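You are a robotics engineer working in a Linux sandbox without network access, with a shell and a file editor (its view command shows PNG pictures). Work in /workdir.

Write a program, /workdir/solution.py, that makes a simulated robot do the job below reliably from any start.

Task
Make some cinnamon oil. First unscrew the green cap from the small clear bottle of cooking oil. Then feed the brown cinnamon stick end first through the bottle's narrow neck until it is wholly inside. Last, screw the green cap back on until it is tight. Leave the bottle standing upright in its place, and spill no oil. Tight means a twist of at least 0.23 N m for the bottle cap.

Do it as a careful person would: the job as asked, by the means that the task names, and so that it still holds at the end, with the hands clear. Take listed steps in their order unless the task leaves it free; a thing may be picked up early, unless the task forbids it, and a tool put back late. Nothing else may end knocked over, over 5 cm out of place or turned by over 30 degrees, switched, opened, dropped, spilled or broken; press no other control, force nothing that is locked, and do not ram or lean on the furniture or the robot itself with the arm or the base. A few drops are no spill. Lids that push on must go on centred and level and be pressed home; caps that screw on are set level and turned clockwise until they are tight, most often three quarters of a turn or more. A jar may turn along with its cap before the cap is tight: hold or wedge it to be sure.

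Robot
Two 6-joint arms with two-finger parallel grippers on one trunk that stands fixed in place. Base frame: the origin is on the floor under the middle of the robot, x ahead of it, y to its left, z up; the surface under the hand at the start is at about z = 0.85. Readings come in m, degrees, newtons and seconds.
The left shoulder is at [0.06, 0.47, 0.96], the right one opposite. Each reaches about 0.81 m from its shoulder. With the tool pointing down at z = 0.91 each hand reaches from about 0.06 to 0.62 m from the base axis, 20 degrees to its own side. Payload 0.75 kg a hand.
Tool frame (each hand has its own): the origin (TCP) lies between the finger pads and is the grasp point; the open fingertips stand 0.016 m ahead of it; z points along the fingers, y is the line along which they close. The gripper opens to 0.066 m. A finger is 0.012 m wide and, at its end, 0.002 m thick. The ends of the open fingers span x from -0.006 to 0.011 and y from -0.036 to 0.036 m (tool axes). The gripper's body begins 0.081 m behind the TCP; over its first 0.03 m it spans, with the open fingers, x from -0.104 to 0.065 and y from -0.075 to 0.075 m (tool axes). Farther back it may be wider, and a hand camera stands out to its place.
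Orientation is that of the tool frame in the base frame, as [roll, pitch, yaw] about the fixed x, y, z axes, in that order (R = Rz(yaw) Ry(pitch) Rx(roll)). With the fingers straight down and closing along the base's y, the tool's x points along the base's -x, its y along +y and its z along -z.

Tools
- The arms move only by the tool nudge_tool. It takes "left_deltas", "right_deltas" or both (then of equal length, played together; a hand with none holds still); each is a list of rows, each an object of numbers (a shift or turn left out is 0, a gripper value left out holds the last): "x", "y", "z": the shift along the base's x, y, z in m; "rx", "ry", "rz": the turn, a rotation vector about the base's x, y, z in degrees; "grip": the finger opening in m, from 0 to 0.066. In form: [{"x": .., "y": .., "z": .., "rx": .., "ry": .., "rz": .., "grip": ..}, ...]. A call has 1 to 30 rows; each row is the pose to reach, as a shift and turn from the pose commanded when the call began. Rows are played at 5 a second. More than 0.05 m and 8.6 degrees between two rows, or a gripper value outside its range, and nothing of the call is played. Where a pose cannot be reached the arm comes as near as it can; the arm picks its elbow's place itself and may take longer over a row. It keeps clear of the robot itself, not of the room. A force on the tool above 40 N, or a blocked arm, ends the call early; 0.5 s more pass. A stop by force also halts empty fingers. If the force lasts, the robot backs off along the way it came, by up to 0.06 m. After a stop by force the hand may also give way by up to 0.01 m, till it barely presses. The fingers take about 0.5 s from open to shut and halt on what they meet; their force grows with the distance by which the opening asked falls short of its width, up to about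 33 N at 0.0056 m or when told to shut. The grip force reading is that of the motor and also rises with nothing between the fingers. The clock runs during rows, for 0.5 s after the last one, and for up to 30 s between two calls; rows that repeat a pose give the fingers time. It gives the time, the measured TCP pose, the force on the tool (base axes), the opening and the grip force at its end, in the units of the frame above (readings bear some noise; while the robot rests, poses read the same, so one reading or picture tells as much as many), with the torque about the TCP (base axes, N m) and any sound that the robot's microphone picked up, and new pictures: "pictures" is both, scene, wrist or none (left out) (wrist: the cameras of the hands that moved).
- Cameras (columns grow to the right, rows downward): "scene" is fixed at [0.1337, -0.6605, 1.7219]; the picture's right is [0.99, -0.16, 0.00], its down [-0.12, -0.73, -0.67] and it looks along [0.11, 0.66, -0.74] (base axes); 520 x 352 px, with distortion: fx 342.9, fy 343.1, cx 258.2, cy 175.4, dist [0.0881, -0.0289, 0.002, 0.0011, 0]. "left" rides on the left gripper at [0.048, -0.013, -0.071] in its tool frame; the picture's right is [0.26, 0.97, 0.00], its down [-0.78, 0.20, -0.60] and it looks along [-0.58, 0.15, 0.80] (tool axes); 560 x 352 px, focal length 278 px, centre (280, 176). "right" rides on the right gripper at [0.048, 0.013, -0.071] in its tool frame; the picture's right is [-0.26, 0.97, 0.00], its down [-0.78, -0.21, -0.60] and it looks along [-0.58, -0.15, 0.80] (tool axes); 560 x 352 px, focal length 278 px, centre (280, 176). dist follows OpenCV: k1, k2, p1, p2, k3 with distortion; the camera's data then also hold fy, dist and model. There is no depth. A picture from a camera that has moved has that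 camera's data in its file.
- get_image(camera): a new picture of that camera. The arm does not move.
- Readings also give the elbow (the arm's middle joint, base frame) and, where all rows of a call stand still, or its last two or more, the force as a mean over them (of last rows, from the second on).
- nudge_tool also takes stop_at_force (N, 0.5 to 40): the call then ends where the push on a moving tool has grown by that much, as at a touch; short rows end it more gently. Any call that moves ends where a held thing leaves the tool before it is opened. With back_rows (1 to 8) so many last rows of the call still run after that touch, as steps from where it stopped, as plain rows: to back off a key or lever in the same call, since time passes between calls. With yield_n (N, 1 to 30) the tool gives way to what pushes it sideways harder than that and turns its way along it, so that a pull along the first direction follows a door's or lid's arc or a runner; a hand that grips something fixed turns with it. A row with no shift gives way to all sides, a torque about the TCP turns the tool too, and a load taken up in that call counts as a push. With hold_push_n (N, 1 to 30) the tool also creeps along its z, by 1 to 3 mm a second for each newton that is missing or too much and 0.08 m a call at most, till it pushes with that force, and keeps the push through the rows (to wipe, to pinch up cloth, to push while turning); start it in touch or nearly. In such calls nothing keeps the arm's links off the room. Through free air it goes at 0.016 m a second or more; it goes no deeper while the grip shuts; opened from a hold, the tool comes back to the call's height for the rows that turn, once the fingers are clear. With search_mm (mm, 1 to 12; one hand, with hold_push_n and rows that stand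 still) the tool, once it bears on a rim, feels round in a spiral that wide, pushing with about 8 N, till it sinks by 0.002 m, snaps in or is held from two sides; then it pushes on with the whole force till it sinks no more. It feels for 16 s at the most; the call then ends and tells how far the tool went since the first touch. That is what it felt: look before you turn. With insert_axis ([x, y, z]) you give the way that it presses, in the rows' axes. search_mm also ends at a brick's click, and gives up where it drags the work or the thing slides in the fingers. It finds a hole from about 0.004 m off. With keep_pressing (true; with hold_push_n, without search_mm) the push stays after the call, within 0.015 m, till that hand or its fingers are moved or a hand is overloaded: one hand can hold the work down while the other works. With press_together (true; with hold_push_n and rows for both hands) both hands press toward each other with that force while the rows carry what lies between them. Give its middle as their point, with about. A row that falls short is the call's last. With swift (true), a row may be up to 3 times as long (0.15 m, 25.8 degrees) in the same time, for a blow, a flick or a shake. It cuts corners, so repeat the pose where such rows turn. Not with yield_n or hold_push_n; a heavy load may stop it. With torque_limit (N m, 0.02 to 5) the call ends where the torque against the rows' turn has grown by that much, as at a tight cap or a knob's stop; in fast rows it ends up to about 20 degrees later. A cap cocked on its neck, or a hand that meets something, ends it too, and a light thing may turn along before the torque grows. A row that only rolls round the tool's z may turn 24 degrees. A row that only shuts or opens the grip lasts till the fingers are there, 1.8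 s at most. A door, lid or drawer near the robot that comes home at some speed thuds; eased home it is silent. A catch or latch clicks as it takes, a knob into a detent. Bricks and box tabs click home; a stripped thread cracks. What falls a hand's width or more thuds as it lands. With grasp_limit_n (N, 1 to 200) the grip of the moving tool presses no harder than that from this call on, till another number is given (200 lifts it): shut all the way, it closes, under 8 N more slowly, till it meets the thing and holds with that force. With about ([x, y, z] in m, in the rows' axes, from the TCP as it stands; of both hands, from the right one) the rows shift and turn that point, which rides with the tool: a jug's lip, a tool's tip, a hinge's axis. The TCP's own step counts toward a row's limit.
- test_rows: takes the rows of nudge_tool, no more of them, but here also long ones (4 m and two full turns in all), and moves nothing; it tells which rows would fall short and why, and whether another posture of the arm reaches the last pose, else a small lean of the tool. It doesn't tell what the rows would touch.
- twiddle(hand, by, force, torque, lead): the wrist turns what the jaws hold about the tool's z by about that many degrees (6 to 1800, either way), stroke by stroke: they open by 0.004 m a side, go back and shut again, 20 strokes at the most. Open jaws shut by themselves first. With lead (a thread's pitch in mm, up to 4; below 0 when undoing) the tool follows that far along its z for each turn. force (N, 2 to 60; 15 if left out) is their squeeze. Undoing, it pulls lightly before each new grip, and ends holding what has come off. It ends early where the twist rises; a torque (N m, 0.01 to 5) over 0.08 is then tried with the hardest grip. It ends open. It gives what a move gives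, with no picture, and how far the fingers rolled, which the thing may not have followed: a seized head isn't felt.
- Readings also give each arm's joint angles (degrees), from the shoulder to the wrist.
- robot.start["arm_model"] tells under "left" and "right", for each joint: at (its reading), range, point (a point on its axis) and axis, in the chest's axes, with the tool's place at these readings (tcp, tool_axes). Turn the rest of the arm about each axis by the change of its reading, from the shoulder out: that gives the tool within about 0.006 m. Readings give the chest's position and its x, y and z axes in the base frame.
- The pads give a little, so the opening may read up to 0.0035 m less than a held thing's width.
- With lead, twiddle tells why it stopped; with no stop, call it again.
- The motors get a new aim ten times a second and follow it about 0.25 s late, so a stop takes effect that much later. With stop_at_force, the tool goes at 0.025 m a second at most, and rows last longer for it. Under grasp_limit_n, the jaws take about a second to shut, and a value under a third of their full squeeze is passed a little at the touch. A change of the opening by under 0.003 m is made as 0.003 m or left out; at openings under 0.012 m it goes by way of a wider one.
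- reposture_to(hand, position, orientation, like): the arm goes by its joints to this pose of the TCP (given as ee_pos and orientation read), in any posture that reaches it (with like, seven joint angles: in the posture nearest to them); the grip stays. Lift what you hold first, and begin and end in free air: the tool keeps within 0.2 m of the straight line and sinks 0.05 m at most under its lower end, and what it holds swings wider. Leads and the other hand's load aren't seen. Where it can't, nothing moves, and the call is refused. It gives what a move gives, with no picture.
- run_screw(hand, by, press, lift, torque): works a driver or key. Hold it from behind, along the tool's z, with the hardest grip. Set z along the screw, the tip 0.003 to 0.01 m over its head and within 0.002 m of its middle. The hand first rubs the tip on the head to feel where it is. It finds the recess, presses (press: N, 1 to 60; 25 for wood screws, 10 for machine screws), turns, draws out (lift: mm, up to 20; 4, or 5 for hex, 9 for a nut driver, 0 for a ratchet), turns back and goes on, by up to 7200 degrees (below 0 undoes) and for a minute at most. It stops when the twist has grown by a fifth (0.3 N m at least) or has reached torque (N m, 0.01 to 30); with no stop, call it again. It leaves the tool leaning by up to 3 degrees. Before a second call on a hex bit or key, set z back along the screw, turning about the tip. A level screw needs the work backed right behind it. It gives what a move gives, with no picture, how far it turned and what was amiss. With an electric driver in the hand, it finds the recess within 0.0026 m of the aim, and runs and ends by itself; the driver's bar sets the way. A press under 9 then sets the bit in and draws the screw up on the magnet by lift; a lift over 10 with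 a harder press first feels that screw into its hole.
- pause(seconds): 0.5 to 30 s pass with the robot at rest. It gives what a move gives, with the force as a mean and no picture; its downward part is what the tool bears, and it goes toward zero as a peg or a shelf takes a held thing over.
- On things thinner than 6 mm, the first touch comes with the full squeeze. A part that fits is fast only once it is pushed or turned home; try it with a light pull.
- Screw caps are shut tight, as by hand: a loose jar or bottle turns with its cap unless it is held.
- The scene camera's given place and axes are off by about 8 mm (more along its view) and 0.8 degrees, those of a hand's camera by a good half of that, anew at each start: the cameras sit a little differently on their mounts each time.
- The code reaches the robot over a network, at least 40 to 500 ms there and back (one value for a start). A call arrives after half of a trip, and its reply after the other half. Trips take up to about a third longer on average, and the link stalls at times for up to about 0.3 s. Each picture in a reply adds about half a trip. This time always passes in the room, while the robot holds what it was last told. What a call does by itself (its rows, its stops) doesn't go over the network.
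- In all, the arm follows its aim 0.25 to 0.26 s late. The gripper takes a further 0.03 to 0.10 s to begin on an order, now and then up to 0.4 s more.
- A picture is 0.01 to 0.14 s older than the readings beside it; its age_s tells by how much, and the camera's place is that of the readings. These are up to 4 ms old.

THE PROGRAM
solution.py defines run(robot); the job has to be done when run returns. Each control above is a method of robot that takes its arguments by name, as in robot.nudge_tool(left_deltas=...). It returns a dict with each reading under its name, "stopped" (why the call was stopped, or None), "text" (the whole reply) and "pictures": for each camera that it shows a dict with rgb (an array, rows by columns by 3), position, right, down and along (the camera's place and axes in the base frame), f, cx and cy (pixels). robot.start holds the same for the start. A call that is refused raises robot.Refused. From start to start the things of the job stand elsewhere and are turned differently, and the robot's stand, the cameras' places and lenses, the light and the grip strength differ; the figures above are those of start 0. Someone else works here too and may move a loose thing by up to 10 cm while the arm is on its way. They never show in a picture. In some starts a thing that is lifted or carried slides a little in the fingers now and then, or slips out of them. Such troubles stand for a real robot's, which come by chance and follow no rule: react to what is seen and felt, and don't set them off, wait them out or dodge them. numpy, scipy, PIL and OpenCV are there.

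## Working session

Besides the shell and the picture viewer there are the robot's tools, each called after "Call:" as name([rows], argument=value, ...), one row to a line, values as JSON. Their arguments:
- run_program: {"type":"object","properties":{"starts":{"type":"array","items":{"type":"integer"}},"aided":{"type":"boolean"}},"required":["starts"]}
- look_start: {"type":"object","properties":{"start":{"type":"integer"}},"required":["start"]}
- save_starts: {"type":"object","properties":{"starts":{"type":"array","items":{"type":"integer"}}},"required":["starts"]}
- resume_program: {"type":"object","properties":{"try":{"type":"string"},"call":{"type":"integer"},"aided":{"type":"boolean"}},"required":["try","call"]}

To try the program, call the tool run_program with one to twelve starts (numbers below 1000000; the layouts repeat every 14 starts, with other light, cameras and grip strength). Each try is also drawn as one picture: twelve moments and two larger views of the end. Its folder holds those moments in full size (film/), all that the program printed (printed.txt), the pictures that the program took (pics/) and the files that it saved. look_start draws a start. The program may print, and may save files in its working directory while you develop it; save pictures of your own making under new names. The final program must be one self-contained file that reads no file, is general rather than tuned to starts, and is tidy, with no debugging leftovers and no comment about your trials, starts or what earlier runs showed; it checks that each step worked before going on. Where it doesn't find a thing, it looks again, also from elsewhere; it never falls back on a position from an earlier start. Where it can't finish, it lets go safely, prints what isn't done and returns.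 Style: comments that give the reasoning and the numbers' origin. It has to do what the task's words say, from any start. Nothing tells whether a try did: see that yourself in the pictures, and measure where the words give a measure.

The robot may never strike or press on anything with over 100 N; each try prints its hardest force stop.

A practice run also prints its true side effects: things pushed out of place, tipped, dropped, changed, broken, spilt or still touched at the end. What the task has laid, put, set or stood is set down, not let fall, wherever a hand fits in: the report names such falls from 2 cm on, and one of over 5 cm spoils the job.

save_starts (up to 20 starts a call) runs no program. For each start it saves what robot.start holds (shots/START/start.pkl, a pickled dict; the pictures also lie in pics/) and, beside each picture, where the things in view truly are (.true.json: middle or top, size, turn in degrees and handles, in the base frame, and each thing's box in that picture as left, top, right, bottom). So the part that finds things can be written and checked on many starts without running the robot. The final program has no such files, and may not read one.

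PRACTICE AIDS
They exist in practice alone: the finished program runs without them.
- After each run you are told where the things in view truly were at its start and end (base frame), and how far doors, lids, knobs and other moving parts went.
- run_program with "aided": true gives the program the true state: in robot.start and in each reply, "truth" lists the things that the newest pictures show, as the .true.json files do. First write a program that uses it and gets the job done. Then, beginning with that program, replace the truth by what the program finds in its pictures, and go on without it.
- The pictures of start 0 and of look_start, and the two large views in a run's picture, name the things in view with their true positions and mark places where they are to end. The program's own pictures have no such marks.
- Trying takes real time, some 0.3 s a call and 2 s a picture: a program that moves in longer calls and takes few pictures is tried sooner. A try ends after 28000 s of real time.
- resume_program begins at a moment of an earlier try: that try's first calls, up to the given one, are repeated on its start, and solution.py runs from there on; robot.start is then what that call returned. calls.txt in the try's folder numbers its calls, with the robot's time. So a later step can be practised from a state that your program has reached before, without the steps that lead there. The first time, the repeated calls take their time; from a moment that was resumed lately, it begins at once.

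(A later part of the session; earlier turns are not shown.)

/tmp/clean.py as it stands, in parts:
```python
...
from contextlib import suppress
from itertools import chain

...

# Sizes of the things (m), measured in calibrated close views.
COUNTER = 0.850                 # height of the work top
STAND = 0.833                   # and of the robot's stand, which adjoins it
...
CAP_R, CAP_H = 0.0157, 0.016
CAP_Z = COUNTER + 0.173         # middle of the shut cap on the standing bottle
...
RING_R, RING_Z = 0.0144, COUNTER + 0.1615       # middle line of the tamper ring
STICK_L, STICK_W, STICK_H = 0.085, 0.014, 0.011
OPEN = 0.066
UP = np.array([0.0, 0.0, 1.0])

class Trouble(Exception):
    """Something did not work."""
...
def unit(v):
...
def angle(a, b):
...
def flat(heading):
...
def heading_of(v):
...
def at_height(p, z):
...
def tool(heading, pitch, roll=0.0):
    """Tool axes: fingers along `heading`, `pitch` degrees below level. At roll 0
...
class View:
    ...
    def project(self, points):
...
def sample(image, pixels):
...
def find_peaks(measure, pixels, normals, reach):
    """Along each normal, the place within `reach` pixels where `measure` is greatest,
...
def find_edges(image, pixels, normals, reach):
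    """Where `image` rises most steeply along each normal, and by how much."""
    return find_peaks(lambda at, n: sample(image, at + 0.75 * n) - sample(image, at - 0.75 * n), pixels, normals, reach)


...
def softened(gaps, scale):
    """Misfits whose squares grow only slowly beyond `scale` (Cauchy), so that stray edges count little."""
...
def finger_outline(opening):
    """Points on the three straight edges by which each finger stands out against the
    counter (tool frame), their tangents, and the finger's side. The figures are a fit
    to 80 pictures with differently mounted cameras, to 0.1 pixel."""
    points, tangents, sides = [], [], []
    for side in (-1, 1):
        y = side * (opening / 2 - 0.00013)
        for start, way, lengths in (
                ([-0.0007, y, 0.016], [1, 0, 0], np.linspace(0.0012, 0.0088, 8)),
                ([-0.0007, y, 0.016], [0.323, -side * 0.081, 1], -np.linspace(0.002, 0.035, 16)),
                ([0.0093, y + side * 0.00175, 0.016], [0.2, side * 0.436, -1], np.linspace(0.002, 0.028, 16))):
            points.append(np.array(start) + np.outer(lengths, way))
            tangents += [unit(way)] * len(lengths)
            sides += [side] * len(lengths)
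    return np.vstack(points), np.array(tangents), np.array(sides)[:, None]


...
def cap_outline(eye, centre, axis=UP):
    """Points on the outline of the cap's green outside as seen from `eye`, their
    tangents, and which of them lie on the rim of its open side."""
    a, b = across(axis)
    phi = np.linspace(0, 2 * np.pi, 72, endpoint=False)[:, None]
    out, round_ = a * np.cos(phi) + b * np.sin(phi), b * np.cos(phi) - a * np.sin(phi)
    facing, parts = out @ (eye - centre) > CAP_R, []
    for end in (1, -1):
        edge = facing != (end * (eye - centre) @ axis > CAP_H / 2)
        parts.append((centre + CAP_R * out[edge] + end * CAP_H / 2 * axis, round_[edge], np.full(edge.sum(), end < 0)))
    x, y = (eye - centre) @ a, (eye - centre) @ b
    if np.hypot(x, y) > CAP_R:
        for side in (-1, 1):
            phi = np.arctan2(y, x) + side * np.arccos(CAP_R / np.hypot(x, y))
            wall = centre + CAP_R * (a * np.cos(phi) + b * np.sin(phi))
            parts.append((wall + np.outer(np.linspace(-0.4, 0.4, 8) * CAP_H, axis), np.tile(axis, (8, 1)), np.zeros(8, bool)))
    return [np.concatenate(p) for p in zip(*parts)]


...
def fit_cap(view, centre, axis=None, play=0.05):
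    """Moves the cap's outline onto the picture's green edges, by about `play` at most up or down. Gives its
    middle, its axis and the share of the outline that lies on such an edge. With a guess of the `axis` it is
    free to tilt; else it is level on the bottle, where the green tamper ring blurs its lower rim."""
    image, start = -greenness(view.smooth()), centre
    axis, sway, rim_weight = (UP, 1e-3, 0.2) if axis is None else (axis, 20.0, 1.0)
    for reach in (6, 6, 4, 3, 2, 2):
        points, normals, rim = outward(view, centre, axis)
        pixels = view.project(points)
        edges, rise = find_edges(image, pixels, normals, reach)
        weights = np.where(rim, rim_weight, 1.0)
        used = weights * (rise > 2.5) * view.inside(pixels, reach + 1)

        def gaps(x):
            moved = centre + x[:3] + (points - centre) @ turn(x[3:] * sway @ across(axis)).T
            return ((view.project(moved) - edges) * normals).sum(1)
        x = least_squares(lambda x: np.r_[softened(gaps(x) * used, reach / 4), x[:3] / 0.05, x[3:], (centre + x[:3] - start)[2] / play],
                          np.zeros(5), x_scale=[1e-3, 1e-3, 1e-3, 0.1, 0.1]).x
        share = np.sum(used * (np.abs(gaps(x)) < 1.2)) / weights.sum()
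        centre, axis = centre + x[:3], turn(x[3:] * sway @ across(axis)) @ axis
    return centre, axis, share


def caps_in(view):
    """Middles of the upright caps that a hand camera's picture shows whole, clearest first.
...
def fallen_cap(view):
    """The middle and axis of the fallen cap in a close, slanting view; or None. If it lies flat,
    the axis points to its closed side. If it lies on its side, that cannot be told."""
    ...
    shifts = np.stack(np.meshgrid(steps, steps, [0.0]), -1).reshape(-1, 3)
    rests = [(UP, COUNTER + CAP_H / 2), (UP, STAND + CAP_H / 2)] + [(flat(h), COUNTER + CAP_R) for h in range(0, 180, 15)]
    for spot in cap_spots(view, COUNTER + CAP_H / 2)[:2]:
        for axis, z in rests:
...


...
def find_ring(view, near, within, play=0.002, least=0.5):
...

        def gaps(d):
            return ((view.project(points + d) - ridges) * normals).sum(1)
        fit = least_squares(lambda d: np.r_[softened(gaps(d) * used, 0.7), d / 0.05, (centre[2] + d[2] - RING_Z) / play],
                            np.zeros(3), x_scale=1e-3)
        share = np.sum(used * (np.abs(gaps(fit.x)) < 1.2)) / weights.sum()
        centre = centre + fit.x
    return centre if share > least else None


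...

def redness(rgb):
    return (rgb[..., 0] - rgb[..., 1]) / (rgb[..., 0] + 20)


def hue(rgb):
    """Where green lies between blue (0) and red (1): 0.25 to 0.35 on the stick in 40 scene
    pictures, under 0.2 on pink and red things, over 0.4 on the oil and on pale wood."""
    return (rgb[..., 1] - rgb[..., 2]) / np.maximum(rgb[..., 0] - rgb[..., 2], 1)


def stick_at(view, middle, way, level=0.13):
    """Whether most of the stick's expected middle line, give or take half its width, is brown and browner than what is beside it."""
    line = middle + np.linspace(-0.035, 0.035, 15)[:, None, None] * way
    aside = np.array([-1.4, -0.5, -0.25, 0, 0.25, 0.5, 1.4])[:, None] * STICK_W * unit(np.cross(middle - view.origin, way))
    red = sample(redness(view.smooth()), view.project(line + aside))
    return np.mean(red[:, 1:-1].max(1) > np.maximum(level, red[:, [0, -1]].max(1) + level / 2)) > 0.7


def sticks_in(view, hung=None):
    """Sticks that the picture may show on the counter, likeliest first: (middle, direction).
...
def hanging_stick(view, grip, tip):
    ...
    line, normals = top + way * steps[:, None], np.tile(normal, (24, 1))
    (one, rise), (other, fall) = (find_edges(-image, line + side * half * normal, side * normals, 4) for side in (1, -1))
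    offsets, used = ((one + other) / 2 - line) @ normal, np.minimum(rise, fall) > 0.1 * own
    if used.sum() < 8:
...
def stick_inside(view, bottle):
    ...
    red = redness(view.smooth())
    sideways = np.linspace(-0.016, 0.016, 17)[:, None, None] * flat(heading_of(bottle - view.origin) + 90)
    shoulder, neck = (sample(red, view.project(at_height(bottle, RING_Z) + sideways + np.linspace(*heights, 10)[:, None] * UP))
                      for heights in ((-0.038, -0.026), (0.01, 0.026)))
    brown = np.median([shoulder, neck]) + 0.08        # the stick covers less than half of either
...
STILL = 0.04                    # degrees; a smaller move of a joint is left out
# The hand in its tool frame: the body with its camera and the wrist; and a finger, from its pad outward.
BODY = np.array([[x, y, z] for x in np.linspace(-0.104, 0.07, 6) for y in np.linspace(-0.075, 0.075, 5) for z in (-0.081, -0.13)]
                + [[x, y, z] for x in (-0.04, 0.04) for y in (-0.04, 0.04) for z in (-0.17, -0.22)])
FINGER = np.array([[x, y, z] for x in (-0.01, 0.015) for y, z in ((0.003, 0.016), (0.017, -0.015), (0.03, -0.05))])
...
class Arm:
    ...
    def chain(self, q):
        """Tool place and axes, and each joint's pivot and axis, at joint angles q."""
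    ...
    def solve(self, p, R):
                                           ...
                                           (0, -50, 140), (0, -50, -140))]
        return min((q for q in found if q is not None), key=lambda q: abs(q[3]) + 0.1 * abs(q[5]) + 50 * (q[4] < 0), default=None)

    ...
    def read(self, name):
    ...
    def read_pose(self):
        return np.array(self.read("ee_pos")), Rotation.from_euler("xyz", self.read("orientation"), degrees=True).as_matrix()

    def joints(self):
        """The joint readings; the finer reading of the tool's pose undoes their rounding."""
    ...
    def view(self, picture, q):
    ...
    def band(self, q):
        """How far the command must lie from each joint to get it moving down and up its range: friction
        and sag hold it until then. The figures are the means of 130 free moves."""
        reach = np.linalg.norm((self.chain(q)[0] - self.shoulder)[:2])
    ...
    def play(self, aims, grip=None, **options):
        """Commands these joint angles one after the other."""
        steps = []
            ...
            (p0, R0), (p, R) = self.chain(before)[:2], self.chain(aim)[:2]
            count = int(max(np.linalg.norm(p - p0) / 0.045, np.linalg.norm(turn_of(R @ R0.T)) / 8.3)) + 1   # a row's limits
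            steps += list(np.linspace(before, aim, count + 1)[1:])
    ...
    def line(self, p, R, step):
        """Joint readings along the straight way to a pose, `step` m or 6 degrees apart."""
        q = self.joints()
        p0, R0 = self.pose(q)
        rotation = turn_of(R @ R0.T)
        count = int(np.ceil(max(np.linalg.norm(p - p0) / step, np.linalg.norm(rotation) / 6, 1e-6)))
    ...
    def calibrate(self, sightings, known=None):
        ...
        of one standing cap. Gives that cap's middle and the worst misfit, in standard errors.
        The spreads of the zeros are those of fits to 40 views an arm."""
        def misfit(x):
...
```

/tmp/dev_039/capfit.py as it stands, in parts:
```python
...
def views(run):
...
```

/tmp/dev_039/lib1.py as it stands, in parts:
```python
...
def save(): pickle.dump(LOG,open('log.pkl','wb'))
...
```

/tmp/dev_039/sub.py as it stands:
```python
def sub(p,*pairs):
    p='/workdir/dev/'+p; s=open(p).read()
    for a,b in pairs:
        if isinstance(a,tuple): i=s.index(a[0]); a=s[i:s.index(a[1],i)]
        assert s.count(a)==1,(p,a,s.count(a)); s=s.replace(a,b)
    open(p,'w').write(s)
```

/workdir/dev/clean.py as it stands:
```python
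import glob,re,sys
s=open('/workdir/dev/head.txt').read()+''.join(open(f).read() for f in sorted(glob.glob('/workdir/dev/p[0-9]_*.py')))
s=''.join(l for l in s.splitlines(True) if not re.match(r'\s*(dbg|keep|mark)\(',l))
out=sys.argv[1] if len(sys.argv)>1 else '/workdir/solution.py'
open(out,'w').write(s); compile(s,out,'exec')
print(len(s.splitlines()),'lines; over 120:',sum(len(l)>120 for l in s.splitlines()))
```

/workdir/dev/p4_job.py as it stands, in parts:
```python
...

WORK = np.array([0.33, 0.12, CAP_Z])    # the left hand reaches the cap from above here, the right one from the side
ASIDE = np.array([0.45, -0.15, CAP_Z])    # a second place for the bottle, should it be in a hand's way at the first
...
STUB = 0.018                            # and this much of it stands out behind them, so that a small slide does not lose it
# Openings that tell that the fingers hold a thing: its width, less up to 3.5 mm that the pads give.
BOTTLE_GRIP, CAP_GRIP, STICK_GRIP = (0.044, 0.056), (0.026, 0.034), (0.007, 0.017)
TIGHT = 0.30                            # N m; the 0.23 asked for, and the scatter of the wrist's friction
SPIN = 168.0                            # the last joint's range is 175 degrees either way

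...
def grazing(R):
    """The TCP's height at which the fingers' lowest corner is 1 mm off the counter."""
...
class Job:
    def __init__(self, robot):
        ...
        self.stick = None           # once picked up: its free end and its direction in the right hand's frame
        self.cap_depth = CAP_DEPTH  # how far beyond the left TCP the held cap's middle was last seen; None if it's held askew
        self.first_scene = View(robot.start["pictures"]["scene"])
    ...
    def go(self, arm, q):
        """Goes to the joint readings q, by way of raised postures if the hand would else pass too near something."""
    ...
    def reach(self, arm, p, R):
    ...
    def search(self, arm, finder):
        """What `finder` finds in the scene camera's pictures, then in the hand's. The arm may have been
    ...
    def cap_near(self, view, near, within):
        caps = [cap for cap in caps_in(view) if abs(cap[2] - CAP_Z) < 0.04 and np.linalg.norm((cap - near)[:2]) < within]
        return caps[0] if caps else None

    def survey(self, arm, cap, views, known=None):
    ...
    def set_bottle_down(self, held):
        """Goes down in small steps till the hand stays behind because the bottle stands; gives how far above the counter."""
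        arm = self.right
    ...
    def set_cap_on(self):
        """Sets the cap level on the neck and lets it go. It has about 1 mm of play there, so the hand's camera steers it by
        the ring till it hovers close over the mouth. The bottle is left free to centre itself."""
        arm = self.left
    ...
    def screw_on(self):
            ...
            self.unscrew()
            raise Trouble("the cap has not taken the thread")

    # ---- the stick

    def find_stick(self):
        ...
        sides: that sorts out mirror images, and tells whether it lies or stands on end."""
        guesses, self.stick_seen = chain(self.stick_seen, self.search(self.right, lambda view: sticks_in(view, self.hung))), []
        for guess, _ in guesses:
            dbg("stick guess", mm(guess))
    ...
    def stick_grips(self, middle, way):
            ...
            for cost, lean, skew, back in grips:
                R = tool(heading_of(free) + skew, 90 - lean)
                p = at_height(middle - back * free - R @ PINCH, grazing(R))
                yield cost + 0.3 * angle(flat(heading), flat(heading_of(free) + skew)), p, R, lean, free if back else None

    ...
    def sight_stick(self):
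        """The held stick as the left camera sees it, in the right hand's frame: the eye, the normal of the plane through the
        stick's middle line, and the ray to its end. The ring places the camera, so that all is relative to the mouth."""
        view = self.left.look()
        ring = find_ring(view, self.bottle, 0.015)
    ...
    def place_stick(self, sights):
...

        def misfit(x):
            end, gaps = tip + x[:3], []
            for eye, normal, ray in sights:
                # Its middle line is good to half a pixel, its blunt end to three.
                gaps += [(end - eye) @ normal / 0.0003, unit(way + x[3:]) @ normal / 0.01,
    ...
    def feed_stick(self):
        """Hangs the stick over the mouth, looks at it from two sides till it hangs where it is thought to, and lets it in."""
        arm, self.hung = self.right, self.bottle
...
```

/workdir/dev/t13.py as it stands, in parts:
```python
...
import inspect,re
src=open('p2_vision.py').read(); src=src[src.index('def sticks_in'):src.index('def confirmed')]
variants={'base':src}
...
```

```bash
cd /workdir/dev; rm -rf /tmp/dev_040; cp -r . /tmp/dev_040; cat > /tmp/e.py <<'EOF'
import sys; sys.path.insert(0,'/workdir/dev')
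from sub import sub
sub('p1_base.py',
('# Sizes of the things (m), measured in calibrated close views.','# Sizes of the things, measured with the calibrated hand cameras.'),
('OPEN = 0.066\n','OPEN = 0.066                    # the gripper\'s full opening\n'))
sub('p2_vision.py',
('''    counter (tool frame), their tangents, and the finger's side. The figures are a fit
    to 80 pictures with differently mounted cameras, to 0.1 pixel."""''',
'''    counter (tool frame), their tangents, and the finger's side. The figures are the
    fingers' measured shape, good to 0.1 pixel."""'''),
('''    return find_peaks(lambda at, n: sample(image, at + 0.75 * n) - sample(image, at - 0.75 * n), pixels, normals, reach)''',
'''    def rise(at, n):
        return sample(image, at + 0.75 * n) - sample(image, at - 0.75 * n)
    return find_peaks(rise, pixels, normals, reach)'''),
('''            parts.append((wall + np.outer(np.linspace(-0.4, 0.4, 8) * CAP_H, axis), np.tile(axis, (8, 1)), np.zeros(8, bool)))''',
'''            points = wall + np.outer(np.linspace(-0.4, 0.4, 8) * CAP_H, axis)
            parts.append((points, np.tile(axis, (8, 1)), np.zeros(8, bool)))'''),
('''        x = least_squares(lambda x: np.r_[softened(gaps(x) * used, reach / 4), x[:3] / 0.05, x[3:], (centre + x[:3] - start)[2] / play],
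                          np.zeros(5), x_scale=[1e-3, 1e-3, 1e-3, 0.1, 0.1]).x''',
'''
        def misfit(x):
            return np.r_[softened(gaps(x) * used, reach / 4), x[:3] / 0.05, x[3:], (centre + x[:3] - start)[2] / play]
        x = least_squares(misfit, np.zeros(5), x_scale=[1e-3, 1e-3, 1e-3, 0.1, 0.1]).x'''),
('''    rests = [(UP, COUNTER + CAP_H / 2), (UP, STAND + CAP_H / 2)] + [(flat(h), COUNTER + CAP_R) for h in range(0, 180, 15)]''',
'''    rests = [(UP, top + CAP_H / 2) for top in (COUNTER, STAND)]
    rests += [(flat(heading), COUNTER + CAP_R) for heading in range(0, 180, 15)]'''),
('''        fit = least_squares(lambda d: np.r_[softened(gaps(d) * used, 0.7), d / 0.05, (centre[2] + d[2] - RING_Z) / play],
                            np.zeros(3), x_scale=1e-3)
        share = np.sum(used * (np.abs(gaps(fit.x)) < 1.2)) / weights.sum()
        centre = centre + fit.x''',
'''
        def misfit(d):
            return np.r_[softened(gaps(d) * used, 0.7), d / 0.05, (centre[2] + d[2] - RING_Z) / play]
        shift = least_squares(misfit, np.zeros(3), x_scale=1e-3).x
        share = np.sum(used * (np.abs(gaps(shift)) < 1.2)) / weights.sum()
        centre = centre + shift'''),
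('''    """Where green lies between blue (0) and red (1): 0.25 to 0.35 on the stick in 40 scene
    pictures, under 0.2 on pink and red things, over 0.4 on the oil and on pale wood."""''',
'''    """Where green lies between blue (0) and red (1), whatever the brightness: 0.25 to 0.35
    on cinnamon, under 0.2 on pink and red things, over 0.4 on the oil and on pale wood."""'''),
('''def redness(rgb):
''','''def redness(rgb):
    """About 0.35 on cinnamon, down to 0.13 under glare; under 0.1 on the steel."""
'''),
('''    """Whether most of the stick's expected middle line, give or take half its width, is brown and browner than what is beside it."""''',
'''    """Whether most of the stick's expected middle line, give or take half
    its width, is brown, and browner than what lies to either side."""'''),
('''    aside = np.array([-1.4, -0.5, -0.25, 0, 0.25, 0.5, 1.4])[:, None] * STICK_W * unit(np.cross(middle - view.origin, way))
''','''    aside = np.outer([-1.4, -0.5, -0.25, 0, 0.25, 0.5, 1.4], STICK_W * unit(np.cross(middle - view.origin, way)))
'''),
('''    (one, rise), (other, fall) = (find_edges(-image, line + side * half * normal, side * normals, 4) for side in (1, -1))
''','''    one, rise = find_edges(-image, line + half * normal, normals, 4)
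    other, fall = find_edges(-image, line - half * normal, -normals, 4)
'''),
('''    sideways = np.linspace(-0.016, 0.016, 17)[:, None, None] * flat(heading_of(bottle - view.origin) + 90)
    shoulder, neck = (sample(red, view.project(at_height(bottle, RING_Z) + sideways + np.linspace(*heights, 10)[:, None] * UP))
''','''    sideways = flat(heading_of(bottle - view.origin) + 90)
    row = at_height(bottle, RING_Z) + np.linspace(-0.016, 0.016, 17)[:, None, None] * sideways
    shoulder, neck = (sample(red, view.project(row + np.linspace(*heights, 10)[:, None] * UP))
'''))
sub('p3_arm.py',
('''BODY = np.array([[x, y, z] for x in np.linspace(-0.104, 0.07, 6) for y in np.linspace(-0.075, 0.075, 5) for z in (-0.081, -0.13)]
                + [[x, y, z] for x in (-0.04, 0.04) for y in (-0.04, 0.04) for z in (-0.17, -0.22)])''',
'''BODY = np.array([*product(np.linspace(-0.104, 0.07, 6), np.linspace(-0.075, 0.075, 5), (-0.081, -0.13)),
                 *product((-0.04, 0.04), (-0.04, 0.04), (-0.17, -0.22))])'''),
('''        return min((q for q in found if q is not None), key=lambda q: abs(q[3]) + 0.1 * abs(q[5]) + 50 * (q[4] < 0), default=None)''',
'''        return min((q for q in found if q is not None), default=None,
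                   key=lambda q: abs(q[3]) + 0.1 * abs(q[5]) + 50 * (q[4] < 0))'''),
('''        return np.array(self.read("ee_pos")), Rotation.from_euler("xyz", self.read("orientation"), degrees=True).as_matrix()''',
'''        R = Rotation.from_euler("xyz", self.read("orientation"), degrees=True).as_matrix()
        return np.array(self.read("ee_pos")), R'''),
('''        and sag hold it until then. The figures are the means of 130 free moves."""''',
'''        and sag hold it until then. The figures are measured means; the shoulder's sag grows with the reach."""'''),
('''        """Commands these joint angles one after the other."""''',
'''        """Commands these joint angles one after the other, in rows short of the limits of 0.05 m and 8.6 degrees."""'''),
(''' + 1   # a row's limits''',' + 1'),
('''            q = self.joints()
            self.learnt = np.where([ways[-1] < -STILL, ways[-1] > STILL], np.clip(aims[-1] - q - self.band(q), -1.6, 1.6), self.learnt)''',
'''            q = self.joints()
            behind = np.clip(aims[-1] - q - self.band(q), -1.6, 1.6)
            self.learnt = np.where([ways[-1] < -STILL, ways[-1] > STILL], behind, self.learnt)'''),
('''        The spreads of the zeros are those of fits to 40 views an arm."""''',
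'''        The wrist's zeros may be some 3 degrees off, those of the big joints under 1."""'''))
sub('p1_base.py',('from itertools import chain','from itertools import chain, product'))
sub('p4_job.py',
(('WORK = np.array','# Openings that tell'),
'''# Spots on the counter's bare front, chosen by the arms' reach.
WORK = np.array([0.33, 0.12, CAP_Z])        # the left hand reaches the cap from above here, the right one from the side
ASIDE = np.array([0.45, -0.15, CAP_Z])      # a second spot for the bottle, should it be in a hand's way at the first
HANDY = np.array([0.33, -0.06, COUNTER])    # here the right hand can take the stick, clear of both
SPARE = np.array([0.33, 0.32, COUNTER])     # before the left arm, to put the cap down
TIPPING = np.array([0.29, 0.20, COUNTER])   # with the bottle away, the left hand has room to swing here

GRIP_Z = COUNTER + 0.085                    # the bottle's straight wall, under its shoulder
CAP_DEPTH = 0.006                           # the cap's middle this far beyond the TCP keeps the fingertips off the ring
PINCH = np.array([0.004, 0, 0.0115])        # the stick lies here in the tool frame, between the last 9 mm of the pads
STUB = 0.018                                # this much of it stands out behind them, so that a small slide is no loss
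STICK_VIEW = np.array([-0.024, 0, 0.07])    # with its middle here in the tool frame, the camera sees the whole stick
'''),
('''TIGHT = 0.30                            # N m; the 0.23 asked for, and the scatter of the wrist's friction
SPIN = 168.0                            # the last''','''TIGHT = 0.30                                # N m; the 0.23 asked for, and the scatter of the wrist's friction
SPIN = 168.0                                # the last'''),
('''# how far beyond the left TCP the held cap's middle was last seen; None if it's held askew''',
 '''# how far beyond the left TCP the held cap's middle is; None if it is held askew'''),
('''        caps = [cap for cap in caps_in(view) if abs(cap[2] - CAP_Z) < 0.04 and np.linalg.norm((cap - near)[:2]) < within]
        return caps[0] if caps else None
''','''        """The clearest cap in the picture that is at a shut bottle's height and up to `within` from `near`; or None."""
        return next((cap for cap in caps_in(view)
                     if abs(cap[2] - CAP_Z) < 0.04 and np.linalg.norm((cap - near)[:2]) < within), None)
'''),
('''        """Goes down in small steps till the hand stays behind because the bottle stands; gives how far above the counter."""''',
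'''        """Goes down in small steps till the hand stays behind because the bottle, whose middle
        is at `held` in the tool frame, stands. Gives how far above the counter that is."""'''),
('''        """Sets the cap level on the neck and lets it go. It has about 1 mm of play there, so the hand's camera steers it by
        the ring till it hovers close over the mouth. The bottle is left free to centre itself."""''',
'''        """Sets the cap level on the neck and lets it go. It has about 1 mm of play there, so the hand's camera
        steers it by the ring till it hovers close over the mouth. The bottle is left free to centre itself."""'''),
('''        guesses, self.stick_seen = chain(self.stick_seen, self.search(self.right, lambda view: sticks_in(view, self.hung))), []
''','''        guesses = chain(self.stick_seen, self.search(self.right, lambda view: sticks_in(view, self.hung)))
        self.stick_seen = []
'''),
('''                R = tool(heading_of(free) + skew, 90 - lean)
                p = at_height(middle - back * free - R @ PINCH, grazing(R))
                yield cost + 0.3 * angle(flat(heading), flat(heading_of(free) + skew)), p, R, lean, free if back else None''',
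'''                ahead = heading_of(free) + skew
                R = tool(ahead, 90 - lean)
                p = at_height(middle - back * free - R @ PINCH, grazing(R))
                yield cost + 0.3 * angle(flat(heading), flat(ahead)), p, R, lean, free if back else None'''),
('''        """The held stick as the left camera sees it, in the right hand's frame: the eye, the normal of the plane through the
        stick's middle line, and the ray to its end. The ring places the camera, so that all is relative to the mouth."""''',
'''        """The held stick as the left camera sees it, in the right hand's frame: the eye, the normal of
        the plane through the stick's middle line, and the ray to its end. The ring places the camera,
        so that all is relative to the mouth."""'''),
('''        """Hangs the stick over the mouth, looks at it from two sides till it hangs where it is thought to, and lets it in."""''',
'''        """Hangs the stick over the mouth, looks at it from two sides till it is in line, and lets it in."""'''))
EOF
python3 /tmp/e.py && python3 clean.py /tmp/clean.py; awk 'length>120{print FILENAME":"FNR": "$0}' /tmp/clean.py; python3 - <<'EOF'
import ast,builtins,re
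s=open('/tmp/clean.py').read(); t=ast.parse(s)
# unused locals and globals
for f in ast.walk(t):
    if isinstance(f,ast.FunctionDef):
        st={n.id for n in ast.walk(f) if isinstance(n,ast.Name) and isinstance(n.ctx,ast.Store)}|{a.arg for a in f.args.args}
        ld={n.id for n in ast.walk(f) if isinstance(n,ast.Name) and isinstance(n.ctx,ast.Load)}
        if st-ld-{'_','self'}: print(f.name,st-ld-{'_','self'})
        if len(re.findall(r'\b'+f.name+r'\b',s))<2 and f.name!='run': print('unused',f.name)
for n in t.body:
    names=[x.id for x in ast.walk(n) if isinstance(x,ast.Name) and isinstance(x.ctx,ast.Store)] if isinstance(n,ast.Assign) else [a.asname or a.name for a in n.names] if isinstance(n,(ast.Import,ast.ImportFrom)) else []
    for k in names:
        if len(re.findall(r'\b'+k+r'\b',s))<2: print('unused',k)
EOF
grep -n -i "trial\|start [0-9]\|runs\|earlier\|tries" /tmp/clean.py
```

```text
1569 lines; over 120: 0
477:            # The far end shows crisply by its top rim; the near one is hollow and runs into its mirror image.
759:    def move(self, p, R, within=0.003, tries=5, **options):
761:        for _ in range(tries):
1059:            arm.move(before, R, 0.0015, tries=3)
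1072:        arm.move(at_height(self.bottle, GRIP_Z) + 0.002 * R[:, 2], R, 0.0015, tries=3, step=0.008)
1167:        arm.move(at_height(seen, z + CAP_DEPTH), R, 0.0015, tries=3, step=0.008)
```

```bash
cd /workdir/dev; cat > /tmp/e.py <<'EOF'
import sys; sys.path.insert(0,'/workdir/dev')
from sub import sub
sub('p4_job.py',
('''            raise Trouble("the cap has not taken the thread")
''','''            raise Trouble("the cap has not taken the thread")
        print(f"The cap turned {turned:.0f} degrees and took a twist of {twist:.2f} N m.")
'''))
EOF
python3 /tmp/e.py && python3 clean.py; cp /workdir/solution.py /tmp/solution_v1.py
```

```text
1570 lines; over 120: 0
```

Call:
run_program(starts=[100,101,102,103,104,105,106,107,108,109,110,111])

```text
start 100: the program ran to its end; ended at 447 s after 250 calls; force stops 0; side effects: none; picture: runs/040_start100/film.png
truly, at the start (base frame, m): cooking oil bottle middle [0.498, -0.001, 0.939], turned -175.0 degrees; cinnamon stick middle [0.454, -0.162, 0.856], turned 49.0 degrees; saucepan lid middle [0.55, 0.717, 0.965], turned 90.0 degrees; teaspoon middle [0.59, -0.54, 0.857], turned 90.0 degrees
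truly, at the end (base frame, m): cooking oil bottle middle [0.498, -0.001, 0.939], turned -172.0 degrees; saucepan lid middle [0.55, 0.717, 0.965], turned 90.0 degrees; teaspoon middle [0.59, -0.54, 0.857], turned 90.0 degrees
The cap turned 270 degrees and took a twist of 0.45 N m.
Done: the stick is in the oil, the cap is tight and the bottle stands in its place.

start 101: the program ran to its end; ended at 417 s after 215 calls; force stops 0; side effects: none; picture: runs/040_start101/film.png
truly, at the start (base frame, m): cooking oil bottle middle [0.397, 0.108, 0.939], turned 91.0 degrees; cinnamon stick middle [0.398, -0.294, 0.856], turned 40.0 degrees; saucepan lid middle [0.5, 0.617, 0.965], turned 90.0 degrees; saucepan middle [0.5, 0.7, 0.899], turned 90.0 degrees; bottle cap middle [0.397, 0.108, 1.023], turned 91.0 degrees; teaspoon middle [0.54, -0.64, 0.857], turned 90.0 degrees
truly, at the end (base frame, m): cooking oil bottle middle [0.398, 0.108, 0.939], turned 90.0 degrees; saucepan lid middle [0.5, 0.617, 0.965], turned 90.0 degrees; saucepan middle [0.5, 0.7, 0.899], turned 90.0 degrees; bottle cap middle [0.398, 0.108, 1.023], turned 154.0 degrees; teaspoon middle [0.54, -0.64, 0.857], turned 90.0 degrees
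The cap turned 273 degrees and took a twist of 0.78 N m.
Done: the stick is in the oil, the cap is tight and the bottle stands in its place.

start 102: the program ran to its end; ended at 313 s after 164 calls; force stops 0; side effects: none; picture: runs/040_start102/film.png
truly, at the start (base frame, m): cooking oil bottle middle [0.336, 0.114, 0.939], turned 50.0 degrees; cinnamon stick middle [0.466, -0.178, 0.856], turned 178.0 degrees; saucepan lid middle [0.55, 0.617, 0.965], turned 90.0 degrees; bottle cap middle [0.336, 0.114, 1.023], turned 50.0 degrees; saucepan middle [0.55, 0.7, 0.899], turned 90.0 degrees; teaspoon middle [0.59, -0.64, 0.857], turned 90.0 degrees
truly, at the end (base frame, m): cooking oil bottle middle [0.333, 0.114, 0.939], turned 50.0 degrees; saucepan lid middle [0.55, 0.617, 0.965], turned 90.0 degrees; bottle cap middle [0.333, 0.114, 1.024], turned 122.0 degrees; saucepan middle [0.55, 0.7, 0.899], turned 90.0 degrees; teaspoon middle [0.59, -0.64, 0.857], turned 90.0 degrees
The cap turned 266 degrees and took a twist of 0.46 N m.
Done: the stick is in the oil, the cap is tight and the bottle stands in its place.

start 103: the program ran to its end; ended at 364 s after 213 calls; force stops 0; side effects: none; picture: runs/040_start103/film.png
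truly, at the start (base frame, m): cooking oil bottle middle [0.412, 0.045, 0.939], turned 116.0 degrees; cinnamon stick middle [0.524, -0.243, 0.856], turned 115.0 degrees; saucepan lid middle [0.55, 0.517, 0.965], turned 90.0 degrees; saucepan middle [0.55, 0.6, 0.899], turned 90.0 degrees
truly, at the end (base frame, m): cooking oil bottle middle [0.412, 0.045, 0.939], turned 116.0 degrees; saucepan lid middle [0.55, 0.517, 0.965], turned 90.0 degrees; saucepan middle [0.55, 0.6, 0.899], turned 90.0 degrees
The cap turned 274 degrees and took a twist of 0.52 N m.
Done: the stick is in the oil, the cap is tight and the bottle stands in its place.

start 104: the program ran to its end; ended at 475 s after 278 calls; force stops 0; side effects: none; picture: runs/040_start104/film.png
truly, at the start (base frame, m): cooking oil bottle middle [0.309, 0.001, 0.939], turned 167.0 degrees; cinnamon stick middle [0.397, -0.06, 0.856], turned 0.0 degrees; saucepan lid middle [0.5, 0.717, 0.965], turned 90.0 degrees; teaspoon middle [0.54, -0.54, 0.857], turned 90.0 degrees; bottle cap middle [0.517, 0.18, 0.961], turned 0.0 degrees; dahlia middle [0.66, 0.388, 0.952], turned -1.0 degrees; bud vase middle [0.633, 0.4, 0.917], turned 0.0 degrees; saucepan middle [0.5, 0.8, 0.899], turned 90.0 degrees; chilli sauce bottle middle [0.517, 0.18, 0.908], turned 0.0 degrees
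truly, at the end (base frame, m): cooking oil bottle middle [0.31, 0.002, 0.939], turned 165.0 degrees; saucepan lid middle [0.5, 0.717, 0.965], turned 90.0 degrees; teaspoon middle [0.54, -0.54, 0.857], turned 90.0 degrees; bottle cap middle [0.517, 0.18, 0.961], turned 0.0 degrees; dahlia middle [0.66, 0.388, 0.952], turned -1.0 degrees; saucepan middle [0.5, 0.8, 0.899], turned 90.0 degrees; bud vase middle [0.633, 0.4, 0.917], turned 0.0 degrees; chilli sauce bottle middle [0.517, 0.18, 0.908], turned 0.0 degrees
The cap turned 272 degrees and took a twist of 0.57 N m.
Done: the stick is in the oil, the cap is tight and the bottle stands in its place.

start 105: the program ran to its end; ended at 413 s after 241 calls; force stops 0; side effects: none; picture: runs/040_start105/film.png
truly, at the start (base frame, m): cooking oil bottle middle [0.37, -0.008, 0.939], turned -98.0 degrees; cinnamon stick middle [0.464, -0.282, 0.856], turned -11.0 degrees; bottle cap middle [0.37, -0.008, 1.023], turned -98.0 degrees; saucepan lid middle [0.5, 0.667, 0.965], turned 90.0 degrees; saucepan middle [0.5, 0.75, 0.899], turned 90.0 degrees; dahlia middle [0.66, 0.338, 0.952], turned -1.0 degrees; bud vase middle [0.633, 0.35, 0.917], turned 0.0 degrees
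truly, at the end (base frame, m): cooking oil bottle middle [0.37, -0.007, 0.939], turned -95.0 degrees; bottle cap middle [0.37, -0.007, 1.023], turned -32.0 degrees
The cap turned 273 degrees and took a twist of 0.78 N m.
Done: the stick is in the oil, the cap is tight and the bottle stands in its place.

start 106: the program ran to its end; ended at 457 s after 232 calls; force stops 0; side effects: none; picture: runs/040_start106/film.png
truly, at the start (base frame, m): cooking oil bottle middle [0.423, 0.092, 0.939], turned -46.0 degrees; cinnamon stick middle [0.326, -0.064, 0.856], turned 37.0 degrees; saucepan lid middle [0.5, 0.667, 0.965], turned 90.0 degrees; teaspoon middle [0.54, -0.59, 0.857], turned 90.0 degrees; saucepan middle [0.5, 0.75, 0.899], turned 90.0 degrees; bottle cap middle [0.423, 0.092, 1.023], turned -46.0 degrees; dahlia middle [0.66, 0.338, 0.952], turned -1.0 degrees; bud vase middle [0.633, 0.35, 0.917], turned 0.0 degrees
truly, at the end (base frame, m): cooking oil bottle middle [0.424, 0.095, 0.939], turned -45.0 degrees; saucepan lid middle [0.5, 0.667, 0.965], turned 90.0 degrees; teaspoon middle [0.54, -0.59, 0.857], turned 90.0 degrees; saucepan middle [0.5, 0.75, 0.899], turned 90.0 degrees; bottle cap middle [0.424, 0.095, 1.024], turned 24.0 degrees; dahlia middle [0.66, 0.338, 0.952], turned -1.0 degrees; bud vase middle [0.633, 0.35, 0.917], turned 0.0 degrees
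The cap turned 266 degrees and took a twist of 0.46 N m.
Done: the stick is in the oil, the cap is tight and the bottle stands in its place.

start 107: the program ran to its end; ended at 446 s after 253 calls; force stops 0; side effects: none; picture: runs/040_start107/film.png
truly, at the start (base frame, m): cooking oil bottle middle [0.268, -0.03, 0.939], turned -31.0 degrees; cinnamon stick middle [0.455, -0.054, 0.856], turned 5.0 degrees; saucepan lid middle [0.5, 0.667, 0.965], turned 90.0 degrees; teaspoon middle [0.54, -0.59, 0.857], turned 90.0 degrees; saucepan middle [0.5, 0.75, 0.899], turned 90.0 degrees; dahlia middle [0.66, 0.338, 0.952], turned -1.0 degrees; bud vase middle [0.633, 0.35, 0.917], turned 0.0 degrees
truly, at the end (base frame, m): cooking oil bottle middle [0.268, -0.028, 0.939], turned -33.0 degrees; saucepan lid middle [0.5, 0.667, 0.965], turned 90.0 degrees; teaspoon middle [0.54, -0.59, 0.857], turned 90.0 degrees; saucepan middle [0.5, 0.75, 0.899], turned 90.0 degrees; dahlia middle [0.66, 0.338, 0.952], turned -1.0 degrees; bud vase middle [0.633, 0.35, 0.917], turned 0.0 degrees
The cap turned 273 degrees and took a twist of 0.62 N m.
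Done: the stick is in the oil, the cap is tight and the bottle stands in its place.

start 108: the program ran to its end; ended at 374 s after 212 calls; force stops 0; side effects: none; picture: runs/040_start108/film.png
truly, at the start (base frame, m): cooking oil bottle middle [0.324, 0.022, 0.939], turned 177.0 degrees; cinnamon stick middle [0.255, -0.14, 0.856], turned -81.0 degrees; saucepan lid middle [0.5, 0.717, 0.965], turned 90.0 degrees; teaspoon middle [0.54, -0.54, 0.857], turned 90.0 degrees; bottle cap middle [0.517, 0.18, 0.961], turned 0.0 degrees; dahlia middle [0.66, 0.388, 0.952], turned -1.0 degrees; saucepan middle [0.5, 0.8, 0.899], turned 90.0 degrees; bud vase middle [0.633, 0.4, 0.917], turned 0.0 degrees; chilli sauce bottle middle [0.517, 0.18, 0.908], turned 0.0 degrees
truly, at the end (base frame, m): cooking oil bottle middle [0.326, 0.021, 0.939], turned 175.0 degrees; saucepan lid middle [0.5, 0.717, 0.965], turned 90.0 degrees; teaspoon middle [0.54, -0.54, 0.857], turned 90.0 degrees; bottle cap middle [0.517, 0.18, 0.961], turned 0.0 degrees; saucepan middle [0.5, 0.8, 0.899], turned 90.0 degrees; chilli sauce bottle middle [0.517, 0.18, 0.908], turned 0.0 degrees
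The cap turned 274 degrees and took a twist of 0.58 N m.
Done: the stick is in the oil, the cap is tight and the bottle stands in its place.

start 109: the program ran to its end; ended at 402 s after 226 calls; force stops 0; side effects: none; picture: runs/040_start109/film.png
truly, at the start (base frame, m): cooking oil bottle middle [0.462, 0.034, 0.939], turned 21.0 degrees; cinnamon stick middle [0.429, -0.101, 0.856], turned -97.0 degrees; saucepan lid middle [0.5, 0.717, 0.965], turned 90.0 degrees; teaspoon middle [0.54, -0.54, 0.857], turned 90.0 degrees; dahlia middle [0.66, 0.388, 0.952], turned -1.0 degrees; saucepan middle [0.5, 0.8, 0.899], turned 90.0 degrees; bud vase middle [0.633, 0.4, 0.917], turned 0.0 degrees
truly, at the end (base frame, m): cooking oil bottle middle [0.463, 0.037, 0.939], turned 20.0 degrees; teaspoon middle [0.54, -0.54, 0.857], turned 90.0 degrees; dahlia middle [0.66, 0.388, 0.952], turned -1.0 degrees; saucepan middle [0.5, 0.8, 0.899], turned 90.0 degrees; bud vase middle [0.633, 0.4, 0.917], turned 0.0 degrees
The cap turned 266 degrees and took a twist of 0.45 N m.
Done: the stick is in the oil, the cap is tight and the bottle stands in its place.

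start 110: the program ran to its end; ended at 452 s after 262 calls; force stops 0; side effects: none; picture: runs/040_start110/film.png
truly, at the start (base frame, m): cooking oil bottle middle [0.524, 0.078, 0.939], turned -79.0 degrees; cinnamon stick middle [0.35, -0.227, 0.856], turned 55.0 degrees; saucepan lid middle [0.5, 0.717, 0.965], turned 90.0 degrees; teaspoon middle [0.54, -0.54, 0.857], turned 90.0 degrees; dahlia middle [0.66, 0.388, 0.952], turned -1.0 degrees; saucepan middle [0.5, 0.8, 0.899], turned 90.0 degrees; bud vase middle [0.633, 0.4, 0.917], turned 0.0 degrees
truly, at the end (base frame, m): cooking oil bottle middle [0.526, 0.079, 0.939], turned -76.0 degrees; teaspoon middle [0.54, -0.54, 0.857], turned 90.0 degrees; bud vase middle [0.633, 0.4, 0.917], turned 0.0 degrees
Setback in putting the cinnamon stick in: stopped (right hand): the held thing left the tool; the commanded pose is now the measured one.
Setback in putting the cinnamon stick in: stopped in row 8 (right hand): the held thing left the tool; the commanded pose is now the measured one.
The cap turned 273 degrees and took a twist of 0.76 N m.
Done: the stick is in the oil, the cap is tight and the bottle stands in its place.

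start 111: the program ran to its end; ended at 381 s after 228 calls; force stops 0; side effects: none; picture: runs/040_start111/film.png
truly, at the start (base frame, m): cooking oil bottle middle [0.444, 0.06, 0.939], turned 152.0 degrees; cinnamon stick middle [0.418, -0.16, 0.856], turned 31.0 degrees; saucepan lid middle [0.5, 0.717, 0.965], turned 90.0 degrees; teaspoon middle [0.54, -0.54, 0.857], turned 90.0 degrees; dahlia middle [0.66, 0.388, 0.952], turned -1.0 degrees; saucepan middle [0.5, 0.8, 0.899], turned 90.0 degrees; bud vase middle [0.633, 0.4, 0.917], turned 0.0 degrees
truly, at the end (base frame, m): cooking oil bottle middle [0.446, 0.061, 0.939], turned 150.0 degrees; teaspoon middle [0.54, -0.54, 0.857], turned 90.0 degrees; saucepan middle [0.5, 0.8, 0.899], turned 90.0 degrees
The cap turned 273 degrees and took a twist of 0.61 N m.
Done: the stick is in the oil, the cap is tight and the bottle stands in its place.
```

```bash
cd /workdir; ls runs | tail -20; ls runs/040_start100 runs/040_start100/film; cmp solution.py /tmp/solution_v1.py && echo same; wc -l solution.py
```

```text
039_start80
039_start81
039_start82
039_start83
039_start84
039_start85
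039_start86
039_start87
040_start100
040_start101
040_start102
040_start103
040_start104
040_start105
040_start106
040_start107
040_start108
040_start109
040_start110
040_start111
runs/040_start100:
calls.txt
film
film.png
pics
printed.txt
solution.py

runs/040_start100/film:
00_0s.png
01_20s.png
02_44s.png
03_68s.png
04_93s.png
05_118s.png
06_158s.png
07_201s.png
08_239s.png
09_298s.png
10_369s.png
11_447s.png
same
1570 solution.py
```

View /workdir/runs/040_start100/film.png

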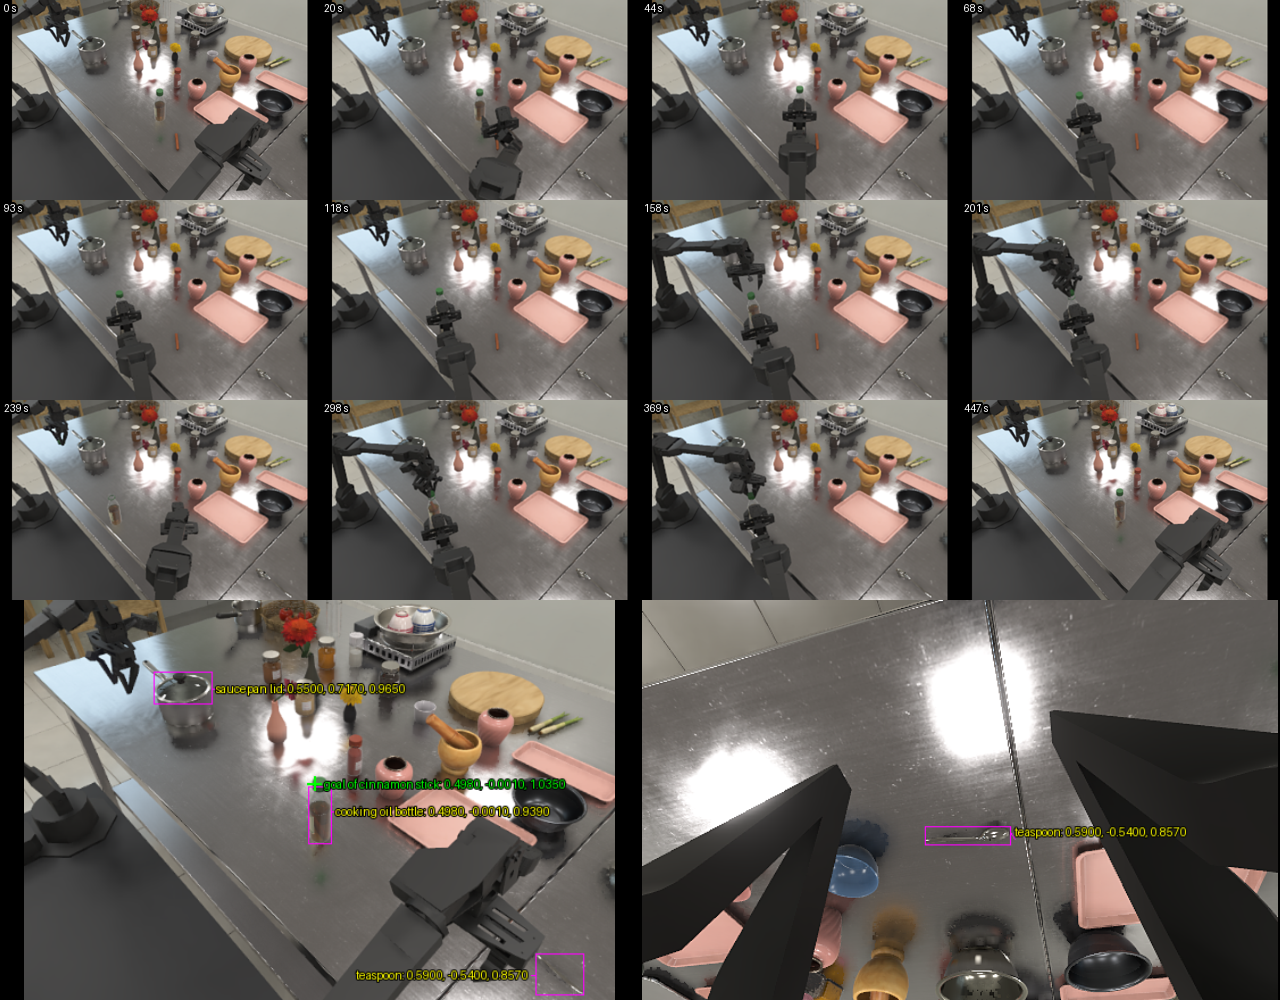

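```bash
cd /workdir; cat runs/040_start100/printed.txt; ls runs/040_start100/pics | tail -12; cat runs/040_start102/printed.txt
```

```text
The cap turned 270 degrees and took a twist of 0.45 N m.
Done: the stick is in the oil, the cap is tight and the bottle stands in its place.
268_right.json
268_right.png
270_right.json
270_right.png
273_right.json
273_right.png
276_right.json
276_right.png
278_right.json
278_right.png
290_right.json
290_right.png
The cap turned 266 degrees and took a twist of 0.46 N m.
Done: the stick is in the oil, the cap is tight and the bottle stands in its place.
```

```bash
cd /workdir; python3 - <<'E'
import glob,os
from PIL import Image, ImageDraw
rows=[]
for s in range(100,112):
    d=f'runs/040_start{s}'
    p=sorted(glob.glob(d+'/pics/*_right.png'))
    rows.append((s,p[-1],p[-2]))
W,H=420,264
M=Image.new('RGB',(W*4,H*3))
for i,(s,a,b) in enumerate(rows):
    im=Image.open(a).convert('RGB').resize((W,H))
    ImageDraw.Draw(im).text((4,4),f'{s} {os.path.basename(a)}',fill=(255,255,0))
    M.paste(im,((i%4)*W,(i//4)*H))
M.save('/tmp/m_last.png')
E
tail -30 runs/040_start100/calls.txt
```

```text
221 396.1 s nudge_tool
222 398.1 s nudge_tool
223 399.8 s nudge_tool
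224 400.6 s nudge_tool
225 403.0 s nudge_tool
226 403.8 s nudge_tool
227 406.2 s nudge_tool
228 407.1 s nudge_tool
229 409.4 s nudge_tool
230 410.3 s nudge_tool
231 412.6 s nudge_tool
232 413.5 s nudge_tool
233 415.9 s nudge_tool
234 417.5 s nudge_tool
235 418.4 s nudge_tool
236 420.8 s nudge_tool
237 421.6 s nudge_tool
238 423.6 s nudge_tool
239 425.2 s nudge_tool
240 426.9 s nudge_tool
241 428.8 s nudge_tool
242 430.6 s nudge_tool
243 432.7 s nudge_tool
244 434.3 s nudge_tool
245 437.2 s nudge_tool
246 439.1 s nudge_tool
247 440.9 s nudge_tool
248 441.8 s nudge_tool
249 443.1 s reposture_to
250 447.0 s reposture_to
```

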